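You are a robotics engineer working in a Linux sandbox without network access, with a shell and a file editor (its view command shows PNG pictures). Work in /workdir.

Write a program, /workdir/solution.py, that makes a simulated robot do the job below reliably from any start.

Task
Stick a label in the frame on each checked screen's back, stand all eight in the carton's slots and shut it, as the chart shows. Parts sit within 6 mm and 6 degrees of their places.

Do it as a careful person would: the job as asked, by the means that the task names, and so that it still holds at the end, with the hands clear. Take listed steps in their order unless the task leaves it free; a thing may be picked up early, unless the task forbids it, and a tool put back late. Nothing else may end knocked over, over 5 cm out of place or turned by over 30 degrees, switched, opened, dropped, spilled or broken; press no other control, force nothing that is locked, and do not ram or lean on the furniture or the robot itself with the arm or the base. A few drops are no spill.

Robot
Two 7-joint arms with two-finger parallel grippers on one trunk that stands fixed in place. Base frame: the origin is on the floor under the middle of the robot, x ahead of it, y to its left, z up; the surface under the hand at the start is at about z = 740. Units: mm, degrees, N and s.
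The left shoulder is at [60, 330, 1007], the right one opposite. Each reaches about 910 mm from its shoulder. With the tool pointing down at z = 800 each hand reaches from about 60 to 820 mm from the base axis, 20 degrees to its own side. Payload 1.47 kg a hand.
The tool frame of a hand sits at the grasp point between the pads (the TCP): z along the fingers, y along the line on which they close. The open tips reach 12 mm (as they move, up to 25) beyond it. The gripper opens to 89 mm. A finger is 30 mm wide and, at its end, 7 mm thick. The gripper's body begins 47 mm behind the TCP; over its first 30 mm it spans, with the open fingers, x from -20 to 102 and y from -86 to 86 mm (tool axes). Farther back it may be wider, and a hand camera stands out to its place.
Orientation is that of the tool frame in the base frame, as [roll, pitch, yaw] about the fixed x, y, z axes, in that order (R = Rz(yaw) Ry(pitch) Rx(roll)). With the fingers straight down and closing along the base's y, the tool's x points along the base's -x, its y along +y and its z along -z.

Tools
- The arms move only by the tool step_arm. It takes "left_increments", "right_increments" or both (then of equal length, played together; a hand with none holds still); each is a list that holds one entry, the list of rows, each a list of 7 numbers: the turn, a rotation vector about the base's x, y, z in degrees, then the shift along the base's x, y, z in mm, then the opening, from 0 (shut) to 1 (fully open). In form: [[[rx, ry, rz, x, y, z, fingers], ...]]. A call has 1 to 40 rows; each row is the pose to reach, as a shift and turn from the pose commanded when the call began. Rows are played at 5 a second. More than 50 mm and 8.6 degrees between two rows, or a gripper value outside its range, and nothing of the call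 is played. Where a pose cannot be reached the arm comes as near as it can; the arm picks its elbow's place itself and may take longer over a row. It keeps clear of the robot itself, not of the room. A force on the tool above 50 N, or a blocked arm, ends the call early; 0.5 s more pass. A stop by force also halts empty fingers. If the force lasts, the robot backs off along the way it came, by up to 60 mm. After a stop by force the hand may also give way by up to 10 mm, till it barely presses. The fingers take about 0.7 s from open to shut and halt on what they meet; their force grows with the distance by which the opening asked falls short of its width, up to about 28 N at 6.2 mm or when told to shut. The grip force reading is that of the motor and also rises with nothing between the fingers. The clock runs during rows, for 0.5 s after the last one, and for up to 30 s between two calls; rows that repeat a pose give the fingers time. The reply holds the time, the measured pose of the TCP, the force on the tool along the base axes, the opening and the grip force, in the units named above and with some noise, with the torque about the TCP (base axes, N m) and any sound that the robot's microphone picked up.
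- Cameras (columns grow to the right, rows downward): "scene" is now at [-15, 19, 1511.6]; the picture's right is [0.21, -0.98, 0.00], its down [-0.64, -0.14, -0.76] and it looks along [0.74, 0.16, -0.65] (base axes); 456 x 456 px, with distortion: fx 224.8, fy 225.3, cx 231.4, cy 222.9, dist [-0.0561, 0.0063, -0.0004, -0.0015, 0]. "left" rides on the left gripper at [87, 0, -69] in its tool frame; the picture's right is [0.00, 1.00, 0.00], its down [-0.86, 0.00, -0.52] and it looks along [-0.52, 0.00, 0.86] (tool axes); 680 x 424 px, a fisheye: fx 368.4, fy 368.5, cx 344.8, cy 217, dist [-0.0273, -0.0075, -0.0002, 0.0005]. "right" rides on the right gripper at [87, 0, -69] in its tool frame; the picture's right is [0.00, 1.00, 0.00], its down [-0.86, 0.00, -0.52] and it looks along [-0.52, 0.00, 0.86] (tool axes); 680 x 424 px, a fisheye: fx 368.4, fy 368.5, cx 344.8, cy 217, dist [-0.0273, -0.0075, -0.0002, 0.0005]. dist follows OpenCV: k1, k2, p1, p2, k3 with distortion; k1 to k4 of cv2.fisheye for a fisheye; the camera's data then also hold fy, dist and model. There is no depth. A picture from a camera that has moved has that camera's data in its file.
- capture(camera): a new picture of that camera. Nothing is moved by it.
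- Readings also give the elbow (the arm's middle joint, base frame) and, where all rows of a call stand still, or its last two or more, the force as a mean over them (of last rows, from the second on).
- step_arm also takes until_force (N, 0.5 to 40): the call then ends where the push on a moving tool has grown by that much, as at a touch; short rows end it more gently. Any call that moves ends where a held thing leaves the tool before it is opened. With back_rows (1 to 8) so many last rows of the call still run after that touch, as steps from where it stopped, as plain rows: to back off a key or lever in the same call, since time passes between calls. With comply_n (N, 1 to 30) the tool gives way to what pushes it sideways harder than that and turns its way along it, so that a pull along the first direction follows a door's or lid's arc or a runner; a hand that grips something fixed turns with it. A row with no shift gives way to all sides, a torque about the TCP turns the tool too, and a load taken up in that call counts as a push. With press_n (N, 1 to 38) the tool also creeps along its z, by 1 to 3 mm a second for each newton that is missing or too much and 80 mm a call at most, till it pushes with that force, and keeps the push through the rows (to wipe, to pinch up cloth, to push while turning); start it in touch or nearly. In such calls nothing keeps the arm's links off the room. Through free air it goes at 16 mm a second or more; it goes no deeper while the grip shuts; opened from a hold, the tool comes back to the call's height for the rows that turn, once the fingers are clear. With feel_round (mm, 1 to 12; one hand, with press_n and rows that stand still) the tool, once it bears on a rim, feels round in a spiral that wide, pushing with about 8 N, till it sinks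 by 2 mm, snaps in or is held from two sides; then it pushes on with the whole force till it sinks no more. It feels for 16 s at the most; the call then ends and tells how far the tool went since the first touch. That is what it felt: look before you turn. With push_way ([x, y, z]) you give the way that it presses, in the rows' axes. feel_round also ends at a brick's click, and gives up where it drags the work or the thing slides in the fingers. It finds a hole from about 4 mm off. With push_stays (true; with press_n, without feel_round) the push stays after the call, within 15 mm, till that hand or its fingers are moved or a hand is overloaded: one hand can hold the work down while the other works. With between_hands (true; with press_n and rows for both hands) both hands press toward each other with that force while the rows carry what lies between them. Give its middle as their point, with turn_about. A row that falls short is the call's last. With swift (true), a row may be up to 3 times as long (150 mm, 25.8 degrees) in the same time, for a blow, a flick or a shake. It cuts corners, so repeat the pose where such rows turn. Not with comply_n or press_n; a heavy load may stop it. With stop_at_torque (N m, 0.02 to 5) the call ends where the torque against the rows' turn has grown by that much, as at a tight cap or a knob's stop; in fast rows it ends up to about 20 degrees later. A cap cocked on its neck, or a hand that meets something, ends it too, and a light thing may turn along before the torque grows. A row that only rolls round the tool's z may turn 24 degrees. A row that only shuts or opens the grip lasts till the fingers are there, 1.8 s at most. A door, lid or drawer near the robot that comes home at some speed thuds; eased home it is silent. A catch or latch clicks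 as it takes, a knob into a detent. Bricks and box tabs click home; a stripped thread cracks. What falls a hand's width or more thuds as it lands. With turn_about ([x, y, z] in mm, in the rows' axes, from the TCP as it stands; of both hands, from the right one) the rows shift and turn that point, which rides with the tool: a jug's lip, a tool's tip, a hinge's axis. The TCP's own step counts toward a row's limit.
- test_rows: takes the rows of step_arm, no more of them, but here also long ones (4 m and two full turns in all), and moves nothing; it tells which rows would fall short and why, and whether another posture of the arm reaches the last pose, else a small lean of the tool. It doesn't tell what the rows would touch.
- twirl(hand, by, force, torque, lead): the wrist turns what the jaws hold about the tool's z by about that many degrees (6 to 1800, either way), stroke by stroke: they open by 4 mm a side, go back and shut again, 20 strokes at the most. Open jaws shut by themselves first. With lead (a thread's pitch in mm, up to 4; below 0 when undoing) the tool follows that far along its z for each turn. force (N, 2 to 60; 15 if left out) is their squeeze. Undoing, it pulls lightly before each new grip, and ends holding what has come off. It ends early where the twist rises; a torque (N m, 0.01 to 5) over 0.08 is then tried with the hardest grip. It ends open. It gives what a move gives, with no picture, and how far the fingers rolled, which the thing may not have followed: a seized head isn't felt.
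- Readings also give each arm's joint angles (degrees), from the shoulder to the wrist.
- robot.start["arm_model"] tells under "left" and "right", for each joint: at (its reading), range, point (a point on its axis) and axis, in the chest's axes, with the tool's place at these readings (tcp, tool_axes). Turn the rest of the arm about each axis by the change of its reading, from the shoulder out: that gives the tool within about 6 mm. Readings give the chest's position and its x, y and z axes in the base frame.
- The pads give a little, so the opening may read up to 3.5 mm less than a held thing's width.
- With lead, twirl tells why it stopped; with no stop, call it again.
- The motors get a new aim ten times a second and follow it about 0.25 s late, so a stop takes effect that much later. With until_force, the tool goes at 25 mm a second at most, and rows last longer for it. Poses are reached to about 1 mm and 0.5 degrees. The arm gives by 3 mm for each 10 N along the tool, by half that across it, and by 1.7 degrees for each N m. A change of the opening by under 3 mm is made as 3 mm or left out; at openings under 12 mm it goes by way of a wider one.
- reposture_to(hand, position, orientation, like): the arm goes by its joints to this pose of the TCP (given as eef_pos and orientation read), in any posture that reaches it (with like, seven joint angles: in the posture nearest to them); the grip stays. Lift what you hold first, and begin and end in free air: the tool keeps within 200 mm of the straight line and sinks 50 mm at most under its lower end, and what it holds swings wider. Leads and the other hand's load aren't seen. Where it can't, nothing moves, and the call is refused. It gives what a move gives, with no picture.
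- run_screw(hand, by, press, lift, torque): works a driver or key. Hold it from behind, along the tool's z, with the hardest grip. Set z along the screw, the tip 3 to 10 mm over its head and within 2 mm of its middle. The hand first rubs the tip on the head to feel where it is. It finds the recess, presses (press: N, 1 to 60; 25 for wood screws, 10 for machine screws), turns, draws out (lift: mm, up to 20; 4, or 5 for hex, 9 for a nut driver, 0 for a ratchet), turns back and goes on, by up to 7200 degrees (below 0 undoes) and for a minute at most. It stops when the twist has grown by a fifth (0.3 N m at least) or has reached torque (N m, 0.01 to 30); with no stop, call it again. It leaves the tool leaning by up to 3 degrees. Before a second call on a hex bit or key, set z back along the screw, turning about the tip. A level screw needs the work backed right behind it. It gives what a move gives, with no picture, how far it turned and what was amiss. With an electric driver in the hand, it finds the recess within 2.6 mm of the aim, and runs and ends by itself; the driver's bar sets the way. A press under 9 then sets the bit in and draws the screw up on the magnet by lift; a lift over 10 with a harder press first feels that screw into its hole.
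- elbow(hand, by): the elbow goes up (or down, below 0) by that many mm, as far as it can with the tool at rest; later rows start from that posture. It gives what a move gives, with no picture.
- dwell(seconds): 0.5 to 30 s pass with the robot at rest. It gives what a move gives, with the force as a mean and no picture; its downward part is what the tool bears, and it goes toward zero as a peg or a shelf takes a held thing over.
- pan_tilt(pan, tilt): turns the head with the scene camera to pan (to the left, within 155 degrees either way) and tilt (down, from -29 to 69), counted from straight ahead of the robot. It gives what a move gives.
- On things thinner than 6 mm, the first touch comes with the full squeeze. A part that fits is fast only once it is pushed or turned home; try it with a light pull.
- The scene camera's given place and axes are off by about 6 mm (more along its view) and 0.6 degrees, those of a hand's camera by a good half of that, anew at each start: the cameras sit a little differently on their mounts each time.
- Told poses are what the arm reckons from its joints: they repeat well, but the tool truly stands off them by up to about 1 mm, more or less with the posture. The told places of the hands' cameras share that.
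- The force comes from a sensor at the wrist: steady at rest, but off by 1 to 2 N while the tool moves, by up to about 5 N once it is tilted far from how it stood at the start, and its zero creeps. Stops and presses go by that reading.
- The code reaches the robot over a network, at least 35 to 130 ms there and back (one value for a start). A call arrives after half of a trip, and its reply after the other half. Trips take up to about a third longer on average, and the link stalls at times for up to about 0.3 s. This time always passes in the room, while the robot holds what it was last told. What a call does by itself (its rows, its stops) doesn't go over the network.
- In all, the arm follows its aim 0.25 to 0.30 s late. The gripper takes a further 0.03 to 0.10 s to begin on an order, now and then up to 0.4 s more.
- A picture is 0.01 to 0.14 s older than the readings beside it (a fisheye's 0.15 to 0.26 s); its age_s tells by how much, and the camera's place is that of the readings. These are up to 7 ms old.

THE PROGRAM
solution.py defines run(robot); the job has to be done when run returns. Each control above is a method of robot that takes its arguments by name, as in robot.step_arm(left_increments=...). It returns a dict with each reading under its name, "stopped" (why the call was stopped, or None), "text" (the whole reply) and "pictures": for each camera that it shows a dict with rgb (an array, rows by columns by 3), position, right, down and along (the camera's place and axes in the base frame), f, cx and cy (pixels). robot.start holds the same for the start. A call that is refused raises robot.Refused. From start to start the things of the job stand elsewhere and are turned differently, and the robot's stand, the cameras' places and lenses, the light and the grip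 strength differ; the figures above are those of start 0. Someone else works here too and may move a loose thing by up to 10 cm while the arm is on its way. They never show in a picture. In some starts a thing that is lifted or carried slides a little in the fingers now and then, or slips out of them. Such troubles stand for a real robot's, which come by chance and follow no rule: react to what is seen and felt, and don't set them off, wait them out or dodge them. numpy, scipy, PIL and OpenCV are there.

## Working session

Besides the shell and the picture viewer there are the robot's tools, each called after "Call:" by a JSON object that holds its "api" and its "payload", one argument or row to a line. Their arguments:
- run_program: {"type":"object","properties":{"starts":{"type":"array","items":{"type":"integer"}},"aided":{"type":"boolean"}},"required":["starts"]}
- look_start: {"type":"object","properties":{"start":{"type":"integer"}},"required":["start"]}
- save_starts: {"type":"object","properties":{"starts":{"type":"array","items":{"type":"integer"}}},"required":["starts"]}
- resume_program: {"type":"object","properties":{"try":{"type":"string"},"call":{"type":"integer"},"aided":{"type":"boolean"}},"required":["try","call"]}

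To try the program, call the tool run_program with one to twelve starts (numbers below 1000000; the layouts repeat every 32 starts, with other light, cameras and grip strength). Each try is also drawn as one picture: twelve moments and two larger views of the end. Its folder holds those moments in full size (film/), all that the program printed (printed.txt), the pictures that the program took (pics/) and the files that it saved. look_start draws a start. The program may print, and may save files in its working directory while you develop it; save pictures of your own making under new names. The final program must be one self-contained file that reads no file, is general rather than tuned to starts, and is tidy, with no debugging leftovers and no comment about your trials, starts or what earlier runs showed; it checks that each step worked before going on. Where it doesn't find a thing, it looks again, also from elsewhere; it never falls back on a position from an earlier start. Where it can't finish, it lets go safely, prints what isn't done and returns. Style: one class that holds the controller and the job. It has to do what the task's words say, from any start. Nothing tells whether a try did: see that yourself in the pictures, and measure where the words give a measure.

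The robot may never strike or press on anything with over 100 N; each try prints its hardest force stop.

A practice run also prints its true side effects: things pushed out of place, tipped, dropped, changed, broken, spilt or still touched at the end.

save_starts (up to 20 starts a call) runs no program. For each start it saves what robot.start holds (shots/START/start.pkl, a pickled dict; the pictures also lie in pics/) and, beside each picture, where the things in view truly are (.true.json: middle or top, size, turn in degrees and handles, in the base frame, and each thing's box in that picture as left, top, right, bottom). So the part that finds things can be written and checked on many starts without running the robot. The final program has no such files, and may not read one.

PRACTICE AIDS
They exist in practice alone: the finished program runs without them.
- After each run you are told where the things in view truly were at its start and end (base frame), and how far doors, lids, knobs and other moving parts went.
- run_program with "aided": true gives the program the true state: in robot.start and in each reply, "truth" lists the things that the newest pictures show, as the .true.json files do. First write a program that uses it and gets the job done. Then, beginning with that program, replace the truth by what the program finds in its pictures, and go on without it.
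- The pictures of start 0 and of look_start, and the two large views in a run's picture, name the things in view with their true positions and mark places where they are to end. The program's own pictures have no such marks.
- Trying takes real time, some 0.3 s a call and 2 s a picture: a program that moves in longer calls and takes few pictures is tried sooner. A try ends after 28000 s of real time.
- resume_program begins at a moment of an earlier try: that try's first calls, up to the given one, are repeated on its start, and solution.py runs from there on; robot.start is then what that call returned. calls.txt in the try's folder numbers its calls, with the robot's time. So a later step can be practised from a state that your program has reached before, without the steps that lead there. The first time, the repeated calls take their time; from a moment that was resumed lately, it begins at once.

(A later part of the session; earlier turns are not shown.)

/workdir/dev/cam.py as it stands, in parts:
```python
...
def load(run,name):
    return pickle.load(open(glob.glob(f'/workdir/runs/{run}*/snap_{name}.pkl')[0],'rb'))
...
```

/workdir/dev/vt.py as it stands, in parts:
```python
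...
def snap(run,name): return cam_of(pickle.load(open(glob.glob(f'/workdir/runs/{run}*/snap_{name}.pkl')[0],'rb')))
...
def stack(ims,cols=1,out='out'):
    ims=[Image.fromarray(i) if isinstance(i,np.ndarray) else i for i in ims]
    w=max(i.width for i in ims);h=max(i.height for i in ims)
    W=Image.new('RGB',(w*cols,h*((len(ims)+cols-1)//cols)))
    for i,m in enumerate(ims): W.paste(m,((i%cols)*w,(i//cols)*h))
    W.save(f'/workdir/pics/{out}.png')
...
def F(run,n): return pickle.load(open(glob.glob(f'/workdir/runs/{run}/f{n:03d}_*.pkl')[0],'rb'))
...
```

```bash
cd /workdir/runs/024_start0; grep " left " log.txt | cut -c1-140; cd ../024_start13;  grep " left " log.txt | cut -c1-140 | sed -n 14,50p
```

```text
t=1.7 left [455.4, 371.8, 1023.0] err [0.1 0.3 0 0 0 0.2] F [ 0.77  0.23 -0.15] w 88.7 q [74, -42, -60, 121, -36, 84, -155]
t=5.0 left [455.4, 371.7, 1023.0] err [0.1 0.2 0 0 0 0.2] F [-0.04 -0.21  0.12] w 16.4 q [74, -42, -60, 121, -36, 84, -155]
t=20.7 repost left [5, -1, -17, 112, 0, 69, -102]
t=22.7 left [389.9, 417.4, 882.8] err [1.1 0.2 0.2 0.1 -0.3 0.4] F [ 0.2  -0.04 -0.46] w 16.4 q [-3, -18, -12, 150, -6, 48, -101]
t=24.3 left [454.7, 388.3, 854.6] err [1.1 0.2 0.6 0.1 -0.2 0.2] F [ 0.6 -0.1 -0.4] w 16.4 q [1, -4, -10, 141, -1, 42, -98]
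t=26.0 left [454.6, 388.2, 830.1] err [1.2 0.3 0.1 0.2 -0.2 0.2] F [ 0.2 -0.1 -0.2] w 16.4 q [1, 0, -10, 142, 0, 38, -98]
t=27.2 left [454.6, 388.2, 830.1] err [1.2 0.3 0.1 0.2 -0.2 0.2] F [ 0.22 -0.09 -0.15] w 2.9 q [1, 0, -10, 142, 0, 38, -98]
t=29.3 left [454.1, 388.0, 930.4] err [1.4 0.8 -0.2 0.3 -0.2 0.2] F [ 0.   0.1 -0.6] w 2.9 q [1, -11, -9, 135, -2, 56, -97]
t=36.2 left [469.0, -22.0, 928.1] err [-1 -0.4 1.3 0.2 -0.3 0.1] F [-1.2 -1.9 -0.1] w 2.9 q [4, 22, 12, 130, 101, 78, -63]
t=70.7 left [487.5, 124.4, 1010.7] err [0.6 -0.3 -0.7 0.3 -0.3 0.2] F [ 0.4 -0.2 -0.4] w 2.9 q [16, -1, 10, 110, 0, 70, -64]
t=72.2 left [524.2, 159.4, 964.3] err [0.6 0.2 0 0.3 -0.3 0.2] F [ 0.63  0.02 -0.82] w 2.9 q [13, 5, 7, 112, -1, 63, -69]
t=73.9 left [657.4, 109.7, 918.8] err [0.7 1.1 0.7 0.3 -0.2 0.1] F [ 0.5  0.2 -0.9] w 2.9 q [15, 36, 7, 76, -5, 69, -67]
t=77.6 left [658.2, 109.1, 844.7] err [1.3 0.3 0.1 0.3 -0.2 0.1] F [ 0.4 -0.1 -0.4] w 2.9 q [15, 40, 7, 81, -6, 59, -67]
t=78.9 left [658.1, 109.1, 844.8] err [1.3 0.4 0 0.3 -0.2 0.1] F [ 0.3  -0.08 -0.1 ] w 7.9 q [15, 40, 7, 81, -6, 59, -67]
t=79.9 left [658.1, 110.1, 874.7] err [0.3 0.4 -0.2 0.3 -0.2 0.1] F [ 0.  -0.3 -0.1] w 7.9 q [15, 38, 7, 80, -5, 63, -67]
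t=82.0 left [525.3, 159.9, 964.0] err [1.1 0.8 0 0.3 -0.3 0.1] F [-0.14  0.14  0.05] w 7.9 q [12, 5, 9, 112, -1, 63, -69]
t=97.0 repost left [-6, -1, -6, 112, 0, 68, -102]
t=99.6 left [419.9, 420.3, 882.9] err [-1.8 0.2 0.1 -0.1 -0.3 -0.3] F [ 0.36 -0.02 -0.35] w 16.0 q [-2, -12, -12, 144, -4, 48, -100]
t=101.2 left [484.5, 391.5, 855.7] err [-2 0.4 -0.4 0 -0.2 0.1] F [ 0.4 -0.3 -0.1] w 16.0 q [2, 2, -10, 135, 0, 44, -98]
t=102.9 left [484.3, 391.5, 830.4] err [-2 0.6 -0.1 0 -0.2 0] F [ 0.2  0.  -0.3] w 16.0 q [1, 5, -9, 136, 1, 39, -99]
t=104.1 left [484.4, 391.5, 830.7] err [-2 0.5 -0.4 0.1 -0.2 0] F [ 0.15 -0.14 -0.39] w 2.9 q [1, 5, -9, 136, 1, 39, -99]
t=106.2 left [484.0, 391.5, 930.8] err [-2 0.9 -0.5 0.1 -0.2 0] F [ 0.3 -0.3 -0.7] w 2.9 q [1, -5, -9, 129, -1, 56, -97]
t=112.6 left [469.8, -18.9, 928.6] err [-0.2 0.1 -1.8 -0.3 -0.3 0] F [-1.4 -2.   0.1] w 2.9 q [5, 22, 10, 130, 101, 80, -63]
t=148.8 left [488.3, 126.8, 1010.6] err [-1.6 0 -0.6 0.1 -0.2 -0.3] F [ 0.3  0.  -0.8] w 2.9 q [17, -1, 8, 110, 0, 70, -64]
t=150.2 left [525.6, 162.4, 964.0] err [-2 0.9 0 0 -0.2 -0.2] F [ 0.71 -0.04 -0.83] w 2.9 q [15, 5, 6, 111, -1, 64, -69]
t=152.0 left [642.6, 115.3, 920.2] err [-1.6 1.3 -0.4 0 -0.3 -0.3] F [ 0.2 -0.1 -0.7] w 2.9 q [16, 32, 6, 81, -4, 68, -68]
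t=153.6 left [643.1, 115.9, 907.3] err [0 0 0 0 0 0] F [-0.2  0.2  0.5] w 2.9 q [16, 33, 6, 82, -4, 66, -67]
t=76.8 left [708.8, -29.2, 848.4] err [0 -0.3 0.9 -0.1 0.1 0.1] F [-1.01 -0.66  0.37] w 8.0 q [15, 57, 14, 57, 17, 57, -77]
t=77.9 left [708.9, -28.2, 869.8] err [-0.5 -0.4 -0.3 0 0.1 0.1] F [-0.9 -0.6  0.3] w 8.0 q [15, 56, 14, 56, 17, 59, -76]
t=79.9 left [576.3, 11.2, 963.7] err [-0.1 -0.2 0.3 0.2 0.3 0] F [-0.76  0.43 -0.02] w 8.0 q [30, 27, 2, 81, -1, 71, -58]
t=94.3 repost left [3, 7, 3, 103, 0, 70, -84]
t=96.9 left [469.3, 268.0, 882.7] err [0.2 -0.1 0.3 -0.2 -0.3 0] F [-0.23  0.04 -0.2 ] w 16.0 q [4, -4, 5, 136, 0, 48, -81]
t=98.7 left [535.1, 249.5, 853.1] err [-0.4 -0.5 -0.2 0.2 -0.2 0.1] F [-0.7 -0.6  0.4] w 16.0 q [-1, 12, 2, 124, 33, 49, -113]
t=100.3 left [535.0, 249.4, 827.7] err [-0.5 -0.4 0.3 0.1 -0.2 0.1] F [-0.6 -0.3  0.3] w 16.0 q [-1, 15, 2, 125, 35, 46, -115]
t=101.5 left [534.8, 249.4, 827.4] err [-0.6 -0.2 0.5 0.1 -0.2 0.1] F [-0.74 -0.39  0.21] w 2.8 q [-1, 15, 2, 125, 35, 46, -115]
t=103.5 left [534.6, 250.2, 927.5] err [-1.3 0 0.1 0.1 -0.2 0.1] F [-0.5 -0.5 -0.5] w 2.8 q [-2, 5, 1, 120, 29, 59, -107]
t=110.5 left [460.7, -21.7, 928.3] err [0.8 -0.2 -0.9 0 -0.4 0] F [-2.8 -1.5  0.8] w 2.8 q [18, 10, 8, 146, 138, 71, -76]
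t=146.6 left [514.2, 51.0, 1010.1] err [-0.7 -0.5 -0.1 0 -0.4 0] F [-0.4  0.2 -0.4] w 2.8 q [28, 11, 4, 96, -1, 73, -58]
t=148.0 left [577.9, 11.0, 1014.2] err [-0.6 -0.5 0.3 0 -0.4 0.1] F [ 0.19 -0.11  0.09] w 2.8 q [28, 28, 5, 72, -2, 81, -57]
t=149.8 left [695.4, -28.3, 912.8] err [-1.7 -0.6 1.2 -0.2 -0.3 -0.1] F [-0.9 -0.4 -0.3] w 2.8 q [17, 51, 12, 56, 14, 64, -72]
t=153.6 left [695.7, -29.4, 838.8] err [-0.1 -0.9 0.2 -0.1 -0.3 -0.1] F [-0.9 -0.5  0.3] w 2.8 q [16, 55, 13, 62, 15, 55, -74]
t=154.8 left [695.7, -29.3, 838.8] err [-0.2 -0.9 0.1 -0.1 -0.3 -0.1] F [-0.96 -0.47  0.63] w 8.0 q [16, 55, 13, 62, 15, 55, -74]
t=156.1 left [695.4, -28.8, 868.8] err [-0.9 -0.6 0.5 -0.1 -0.3 -0.1] F [-0.8 -0.6  0.4] w 8.0 q [16, 53, 13, 60, 14, 58, -73]
t=157.9 left [577.5, 11.4, 963.5] err [-0.9 -0.3 0.5 0 0 0.1] F [-0.9   0.58  0.53] w 8.0 q [28, 28, 5, 80, -3, 72, -57]
t=171.2 repost left [8, 7, -2, 103, 0, 70, -84]
t=173.0 left [499.6, 267.3, 883.2] err [0.9 -0.4 -0.2 0 0 0] F [-0.33  0.05 -0.11] w 16.0 q [9, 2, -1, 130, 0, 48, -82]
t=174.7 left [564.9, 244.6, 853.7] err [0.7 -0.5 1 -0.2 0 0.1] F [-0.7 -0.2  0.4] w 16.0 q [-1, 16, 6, 118, 18, 47, -98]
t=176.3 left [565.0, 244.6, 828.5] err [0.6 -0.6 1.2 -0.2 0 0.1] F [-0.6 -0.4  0.5] w 16.0 q [-1, 18, 6, 119, 19, 44, -99]
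t=177.5 left [565.0, 244.6, 828.6] err [0.6 -0.6 1.1 -0.2 0 0.1] F [-0.61 -0.43  0.52] w 2.8 q [-1, 18, 6, 119, 19, 44, -99]
t=179.6 left [565.0, 244.8, 929.2] err [0.6 -0.6 0.4 -0.2 0 0.1] F [-0.7 -0.3 -0.2] w 2.8 q [-1, 10, 6, 113, 17, 58, -95]
t=186.3 left [464.5, -22.2, 928.1] err [0.2 -0.4 0.8 0 -0.3 0] F [-2.9 -1.8  0.6] w 2.8 q [12, 15, 9, 140, 122, 74, -70]
t=218.0 left [514.1, 49.8, 1009.3] err [0.6 -0.4 0.7 0.1 0 0.1] F [-0.1  0.  -0.6] w 2.8 q [27, 11, 5, 96, -1, 72, -58]
t=219.4 left [577.7, 10.0, 994.5] err [0.7 -0.4 0.7 0.1 0.1 0.1] F [ 0.32  0.02 -0.16] w 2.8 q [28, 27, 5, 76, -2, 77, -57]
t=221.3 left [680.3, -34.1, 915.6] err [0.4 -0.9 0 0.1 -0.1 -0.2] F [-0.7 -0.1 -0.2] w 2.8 q [22, 52, 9, 52, 6, 70, -64]
t=225.1 left [680.1, -34.2, 837.5] err [0.4 -0.7 0.5 0.1 -0.1 -0.2] F [-0.7 -0.3 -0.4] w 2.8 q [21, 54, 10, 60, 6, 59, -66]
t=226.3 left [679.9, -34.2, 837.3] err [0.3 -0.5 0.7 0.1 -0.1 -0.2] F [-0.68 -0.25  0.03] w 8.0 q [22, 54, 10, 60, 6, 59, -66]
t=227.6 left [679.6, -34.0, 869.7] err [0.1 -0.2 0.9 0 -0.1 -0.2] F [-0.7 -0.3  0.1] w 8.0 q [21, 53, 10, 58, 6, 63, -65]
t=229.4 left [577.6, 10.1, 963.6] err [0.6 -0.7 0.4 0 -0.1 0.1] F [-0.7   0.91  0.19] w 8.0 q [29, 28, 3, 80, -2, 72, -57]
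t=242.1 repost left [2, 7, 4, 103, 0, 70, -84]
t=243.9 left [528.6, 267.2, 883.8] err [1.1 0.6 -0.8 0 -0.1 0.2] F [-0.04  0.11 -0.31] w 16.0 q [3, 6, 4, 124, -1, 50, -82]
t=245.6 left [595.3, 242.3, 855.5] err [1.3 -0.3 -0.4 0 0 0.1] F [-0.6  0.1  0.2] w 16.0 q [0, 21, 6, 110, 10, 49, -91]
t=247.3 left [594.9, 242.3, 829.9] err [1.2 0.1 0.2 0 -0.1 0.1] F [-0.5 -0.1  0.2] w 16.0 q [0, 23, 6, 111, 10, 45, -91]
t=248.7 left [595.0, 242.3, 830.0] err [1.2 0 0.1 0 -0.1 0.1] F [-0.56 -0.14  0.21] w 2.8 q [0, 23, 6, 111, 10, 45, -91]
t=250.7 left [595.1, 242.8, 930.1] err [0.7 -0.1 -0.1 0 -0.1 0.1] F [-0.4 -0.1 -0.5] w 2.8 q [0, 15, 7, 105, 9, 60, -89]
```

```bash
cd /workdir; grep -rh "left the tool" runs/*/printed.txt runs/*/calls.txt | head -5; python3 - <<'E'
import json,glob
d=json.load(open(glob.glob('/workdir/shots/0/pics/*left*.true.json')[0]))
for t in (d['things'] if isinstance(d,dict) else d): print(t)
E
cd dev; python3 - <<'E'
from vt import *
ims=[]
for r,n in (('024_start0',4),('024_start0',18)):
    c=F(r,n)['cam']; ims.append(Image.fromarray(c['rgb']).rotate(180))
stack(ims,2)
E
```

```text
>> (90, -3) [-0.11, 0.1, 4.8] 20.0 ([537.0, -60.0, 815.0], -90.0, 0) ['stopped in row 4 (right hand): the held thing left the tool; the commanded pose is now the measured one']
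!! stopped in row 7 (left hand): the held thing left the tool; the commanded pose is now the measured one ['stopped in row 7 (left hand): the held thing left the tool; the commanded pose is now the measured one']
!! lift 16.6 ['stopped in row 5 (right hand): the held thing left the tool;'] [355.2, 429.5, 898.7] [418.1, -28.5, 912.6] 0.0 0.4
!! lift 17.8 ['stopped in row 6 (right hand): the held thing left the tool;'] [355.3, 379.8, 912.9] [417.3, -77.7, 926.2] 2.9 0.4
!! t=241 do_job stopped in row 4 (right hand): the held thing left the tool; the comma [] 8.0 0.4
{'name': 'checked screen', 'centre': [455.0, 430.0, 783.0], 'size': [75.0, 163.0, 3.0], 'yaw': 0.0, 'tilt': 90, 'foot_top_z': [746.0, 821.0], 'box': [338, 133, 521, 168]}
{'name': 'stock label', 'centre': [537.0, -28.0, 815.0], 'size': [22.0, 40.0, 0.0], 'yaw': -90.0, 'tilt': 0, 'foot_top_z': [815.0, 816.0], 'box': [34, 222, 54, 248]}
{'name': 'checked screen', 'centre': [485.0, 430.0, 783.0], 'size': [75.0, 163.0, 3.0], 'yaw': 0.0, 'tilt': 90, 'foot_top_z': [746.0, 821.0], 'box': [340, 161, 515, 197]}
{'name': 'stock label', 'centre': [537.0, -60.0, 815.0], 'size': [22.0, 40.0, 0.0], 'yaw': -90.0, 'tilt': 0, 'foot_top_z': [815.0, 816.0], 'box': [21, 220, 40, 247]}
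{'name': 'checked screen', 'centre': [515.0, 430.0, 783.0], 'size': [75.0, 163.0, 3.0], 'yaw': 0.0, 'tilt': 90, 'foot_top_z': [746.0, 821.0], 'box': [340, 194, 508, 225]}
{'name': 'stock label', 'centre': [537.0, -92.0, 815.0], 'size': [22.0, 40.0, 0.0], 'yaw': -90.0, 'tilt': 0, 'foot_top_z': [815.0, 816.0], 'box': [9, 220, 27, 246]}
{'name': 'checked screen', 'centre': [545.0, 430.0, 783.0], 'size': [75.0, 163.0, 3.0], 'yaw': 0.0, 'tilt': 90, 'foot_top_z': [746.0, 821.0], 'box': [340, 223, 501, 253]}
{'name': 'stock label', 'centre': [537.0, -124.0, 815.0], 'size': [22.0, 40.0, 0.0], 'yaw': -90.0, 'tilt': 0, 'foot_top_z': [815.0, 816.0], 'box': [-1, 220, 15, 245]}
{'name': 'checked screen', 'centre': [575.0, 430.0, 783.0], 'size': [75.0, 163.0, 3.0], 'yaw': 0.0, 'tilt': 90, 'foot_top_z': [746.0, 821.0], 'box': [340, 248, 496, 277]}
{'name': 'stock label', 'centre': [537.0, -156.0, 815.0], 'size': [22.0, 40.0, 0.0], 'yaw': -90.0, 'tilt': 0, 'foot_top_z': [815.0, 816.0], 'box': [-11, 220, 5, 244]}
{'name': 'checked screen', 'centre': [605.0, 430.0, 783.0], 'size': [75.0, 163.0, 3.0], 'yaw': 0.0, 'tilt': 90, 'foot_top_z': [746.0, 821.0], 'box': [340, 271, 490, 299]}
{'name': 'stock label', 'centre': [537.0, -188.0, 815.0], 'size': [22.0, 40.0, 0.0], 'yaw': -90.0, 'tilt': 0, 'foot_top_z': [815.0, 816.0], 'box': [-20, 220, -4, 243]}
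{'name': 'checked screen', 'centre': [635.0, 430.0, 783.0], 'size': [75.0, 163.0, 3.0], 'yaw': 0.0, 'tilt': 90, 'foot_top_z': [746.0, 821.0], 'box': [340, 292, 483, 319]}
{'name': 'stock label', 'centre': [537.0, -220.0, 815.0], 'size': [22.0, 40.0, 0.0], 'yaw': -90.0, 'tilt': 0, 'foot_top_z': [815.0, 816.0], 'box': [-28, 220, -13, 242]}
{'name': 'checked screen', 'centre': [665.0, 430.0, 783.0], 'size': [75.0, 163.0, 3.0], 'yaw': 0.0, 'tilt': 90, 'foot_top_z': [746.0, 821.0], 'box': [340, 312, 478, 336]}
{'name': 'stock label', 'centre': [537.0, -252.0, 815.0], 'size': [22.0, 40.0, 0.0], 'yaw': -90.0, 'tilt': 0, 'foot_top_z': [815.0, 816.0], 'box': [-35, 220, -21, 241]}
```

View /workdir/pics/out.png

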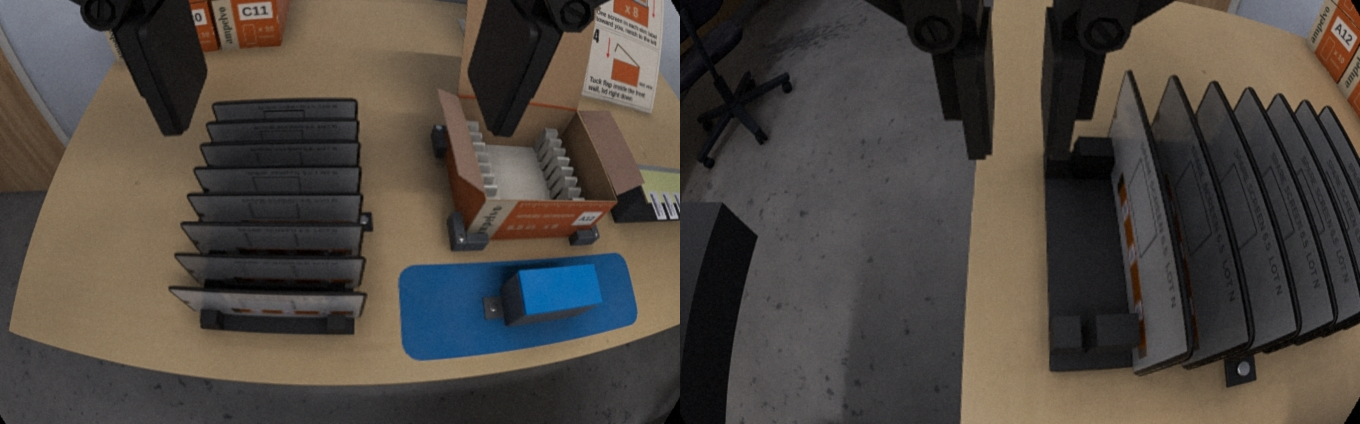

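```bash
cd /workdir; ls runs/018* runs/019* runs/020* | grep -i "snap\|:"; cat dev/e15.py; cat runs/019*/printed.txt | cut -c1-220; cat runs/020*/printed.txt | cut -c1-220; sed -n 1,60p dev/kinb.py
```

```text
runs/018_start0:
snap_back.pkl
snap_behind.pkl
snap_fold.pkl
snap_folded.pkl
snap_lid120.pkl
snap_lid20.pkl
snap_lid30.pkl
snap_lid45.pkl
snap_lid60.pkl
snap_lid90.pkl
runs/019_start0:
snap_a.pkl
snap_b.pkl
snap_c10.5.pkl
snap_c6.pkl
snap_c7.5.pkl
snap_c9.pkl
snap_d.pkl
snap_e-1.pkl
snap_e0.pkl
snap_e1.pkl
snap_e2.pkl
snap_e4.pkl
snap_f.pkl
snap_g.pkl
snap_l.pkl
runs/020_start0:
snap_a.pkl
snap_l.pkl
snap_off.pkl
snap_x-3.pkl
snap_x-6.pkl
snap_x0.pkl
snap_x2.pkl
snap_x4.pkl
snap_x6.pkl
snap_x8.pkl
def run(robot):
    c = X(robot); c.grip = {'left': 0, 'right': 0}
    robot.pan_tilt(pan=0, tilt=-29); robot.capture(camera='scene'); c.snap('left', 'l')
    C = V(606, 150, 824); H = C + V(68, 0, 1)
    RLid = aim(-90, 50, (0, 0, 1))
    def lid(a): return tipat(H + V(-100, 62, 0.6 + 100 * np.tan(np.radians(a)) + 11 * cd(50) + 6.3 * sd(a)), RLid)
    def edge(x, z): return tipat(V(C[0] - 67.5 + x, C[1] - 45, z) - 6.3 * RB(45)[:, 1], RB(45))
    c.mv(left=[lid(13)], right=[edge(-30, 870), edge(-25, 836)], hold=2); c.note('a')
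    c.mv(right=[edge(-12, 836), edge(2.5, 836)], mm=4, hold=2); c.note('b')
    for a, z in ((10.5, 833), (9, 831), (7.5, 830), (6, 829.5)):
        c.mv(left=[lid(a)], right=[edge(2.5, z)], mm=2, hold=3); c.note(f'c{a}')
    c.mv(right=[edge(-15, 835)], mm=5, hold=2); c.note('d')
    for a in (4, 2, 1, 0, -1):
        c.mv(left=[lid(a)], mm=2, hold=3); c.note(f'e{a}')
    c.mv(left=[lid(25)], mm=10, hold=5); c.note('f')
    robot.dwell(seconds=10); c.note('g')
a {'left ': 6.2, 'tuck ': 17.9, 'lid': 10.8, '': [604.0, 150.0, 781.0]} L [-0.39, -1.01, -0.01] R [0.02, 0.16, -0.23]
b {'tuck ': 2.3, 'left ': 5.4, 'lid': 9.2, '': [606.0, 150.0, 783.0]} L [0.19, -1.06, 0.54] R [-1.67, 0.42, -0.36]
c10.5 {'tuck ': 1.4, 'left ': 4.8, 'lid': 7.9, '': [606.0, 150.0, 783.0]} L [-1.26, -0.53, 3.43] R [-2.57, 0.39, -0.8]
c9 {'tuck ': 0.8, 'left ': 4.8, 'lid': 7.9, '': [606.0, 150.0, 781.0]} L [-1.97, -0.06, 5.93] R [-3.01, 0.15, -0.9]
c7.5 {'tuck ': 0.5, 'left ': 4.7, 'lid': 7.9, '': [606.0, 150.0, 781.0]} L [-3.5, 0.79, 11.07] R [-2.6, 0.09, -0.36]
c6 {'tuck ': 1.9, 'lid': 3.1, '': [606.0, 150.0, 782.0]} L [-0.29, -0.95, 0.7] R [-1.39, -0.19, -0.09]
d {'tuck ': 2.0, 'lid': 3.1, '': [606.0, 150.0, 781.0]} L [-0.39, -0.92, 0.38] R [-0.12, 0.05, -0.01]
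e4 {'tuck ': 3.3, 'lid': 1.3, '': [606.0, 150.0, 781.0]} L [-0.32, -0.99, 0.8] R [-0.09, 0.09, 0.0]
e2 {'tuck ': 4.5, 'lid': -0.0, '': [606.0, 150.0, 781.0]} L [-0.9, -0.85, 2.75] R [-0.11, 0.08, -0.02]
e1 {'tuck ': 4.5, 'lid': -0.0, '': [606.0, 150.0, 781.0]} L [-2.32, -0.33, 6.87] R [-0.1, 0.07, 0.0]
e0 {'tuck ': 4.5, 'lid': -0.0, '': [606.0, 150.0, 781.0]} L [-3.91, 0.34, 10.82] R [-0.09, 0.07, -0.03]
e-1 {'tuck ': 4.5, 'lid': -0.0, '': [606.0, 150.0, 781.0]} L [-4.94, 0.72, 13.39] R [-0.08, 0.05, -0.02]
f {'tuck ': 4.5, 'lid': -0.0, '': [606.0, 150.0, 781.0]} L [-0.25, -1.3, -0.07] R [0.08, 0.02, 0.05]
g {'tuck ': 4.5, 'lid': -0.0, '': [606.0, 150.0, 781.0]} L [-0.25, -1.3, -0.07] R [0.08, 0.02, 0.05]
a {'left ': 5.6, 'tuck ': 17.9, 'lid': 9.6, '': [604.0, 150.0, 781.0]} L [-0.45, -1.03, 0.08] R [-0.02, 0.22, -0.23]
x-6 {'tuck ': 16.8, 'lid': 9.6, '': [604.0, 150.0, 781.0]} L [-0.45, -1.05, 0.02] R [-0.03, 0.11, 0.0]
x-3 {'tuck ': 13.2, 'lid': 9.4, '': [605.0, 150.0, 781.0]} L [-0.46, -1.06, -0.02] R [-0.56, 0.24, 0.01]
x0 {'tuck ': 4.8, 'left ': 5.5, 'lid': 9.5, '': [605.0, 150.0, 782.0]} L [-0.17, -1.08, 0.36] R [-1.13, 0.22, -0.21]
x2 {'tuck ': 0.6, 'left ': 5.4, 'lid': 9.3, '': [606.0, 150.0, 782.0]} L [0.18, -1.1, 0.73] R [-1.67, 0.21, -0.47]
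x4 {'tuck ': -2.0, 'left ': 4.8, 'lid': 7.9, '': [606.0, 150.0, 784.0]} L [0.42, -1.01, 0.99] R [-1.97, 0.27, -0.67]
x6 {'tuck ': -6.9, 'left ': 4.9, 'lid': 8.3, '': [606.0, 150.0, 783.0]} L [-0.27, -0.71, 1.38] R [-3.26, -0.17, 0.21]
x8 {'tuck ': -8.0, 'left ': 5.0, 'lid': 8.4, '': [607.0, 150.0, 783.0]} L [0.62, -0.27, 1.66] R [-6.72, -1.45, 1.25]
off {'left ': 4.4, 'tuck ': 0.3, 'lid': 7.2, '': [606.0, 150.0, 781.0]} L [-0.32, -0.98, 0.33] R [0.04, 0.04, 0.01]
def rod(a, t):
    K = np.array([[0, -a[2], a[1]], [a[2], 0, -a[0]], [-a[1], a[0], 0]]); return np.eye(3) + np.sin(t) * K + (1 - np.cos(t)) * K @ K
def fk(M, h, q):
    m = M[h]; R = np.eye(3); t = np.zeros(3); P = []; A = []; C = V(0, 0, 1007)
    for i in range(7):
        a = np.array(m['axis'][i]); a /= np.linalg.norm(a); p = np.array(m['point'][i])
        P.append(R @ p + t + C); A.append(R @ a)
        Q = rod(a, np.radians(q[i] - m['at'][i])); t = t + R @ (p - Q @ p); R = R @ Q
    return R @ np.array(m['tcp']) + t + C, R @ np.array(m['tool_axes']).T, np.array(P), np.array(A)
def ik7(M, h, p, R, q, it=60):
    q = np.array(q, float)
    for _ in range(it):
        x, Q, P, A = fk(M, h, q)
        e = np.r_[p - x, 200 * Rot.from_matrix(R @ Q.T).as_rotvec()]
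        if np.linalg.norm(e) < .05: break
        J = np.r_[np.cross(A, x - P).T, 200 * A.T][:, :6]
        dq = J.T @ np.linalg.solve(J @ J.T + 25 * np.eye(6), e)
        dq *= min(1, .3 / np.abs(dq).max())
        q[:6] += np.degrees(dq)
    return q, np.linalg.norm(e)
def repost(c, h, p, R, like):
    t = c.last['clock']
    try:
        c.last = c.r.reposture_to(hand=h, position=[float(a) for a in p], orientation=[float(a) for a in Rot.from_matrix(R).as_euler('xyz', degrees=True)], like=[float(a) for a in like])
    except c.r.Refused as e:
        print('REFUSED', e); return False
    c.sync(h)
    print('repost', h, np.round(like), '->', np.round(c.last[h + '_joint angles']), f"{c.last['clock'] - t:.1f}s", np.round(c.pose(h)[0] - p, 1), heard(c))
    return True
def RB(b): return frame((cd(b), 0, -sd(b)), (0, 1, 0))
RL = rot('z', 90) @ DOWN
RL2 = frame((0, -1, 0), (1, 0, 0))
```

```bash
cd /workdir/dev; python3 - <<'E'
from vt import *
ims=[]
for r,n in (('018','folded'),('018','lid20'),('019','a'),('019','g')):
    c=snap(r,n); ims.append(Image.fromarray(c['rgb']).rotate(-90,expand=True).resize((340,545)))
stack(ims,4)
E
```

```text
(no output)
```

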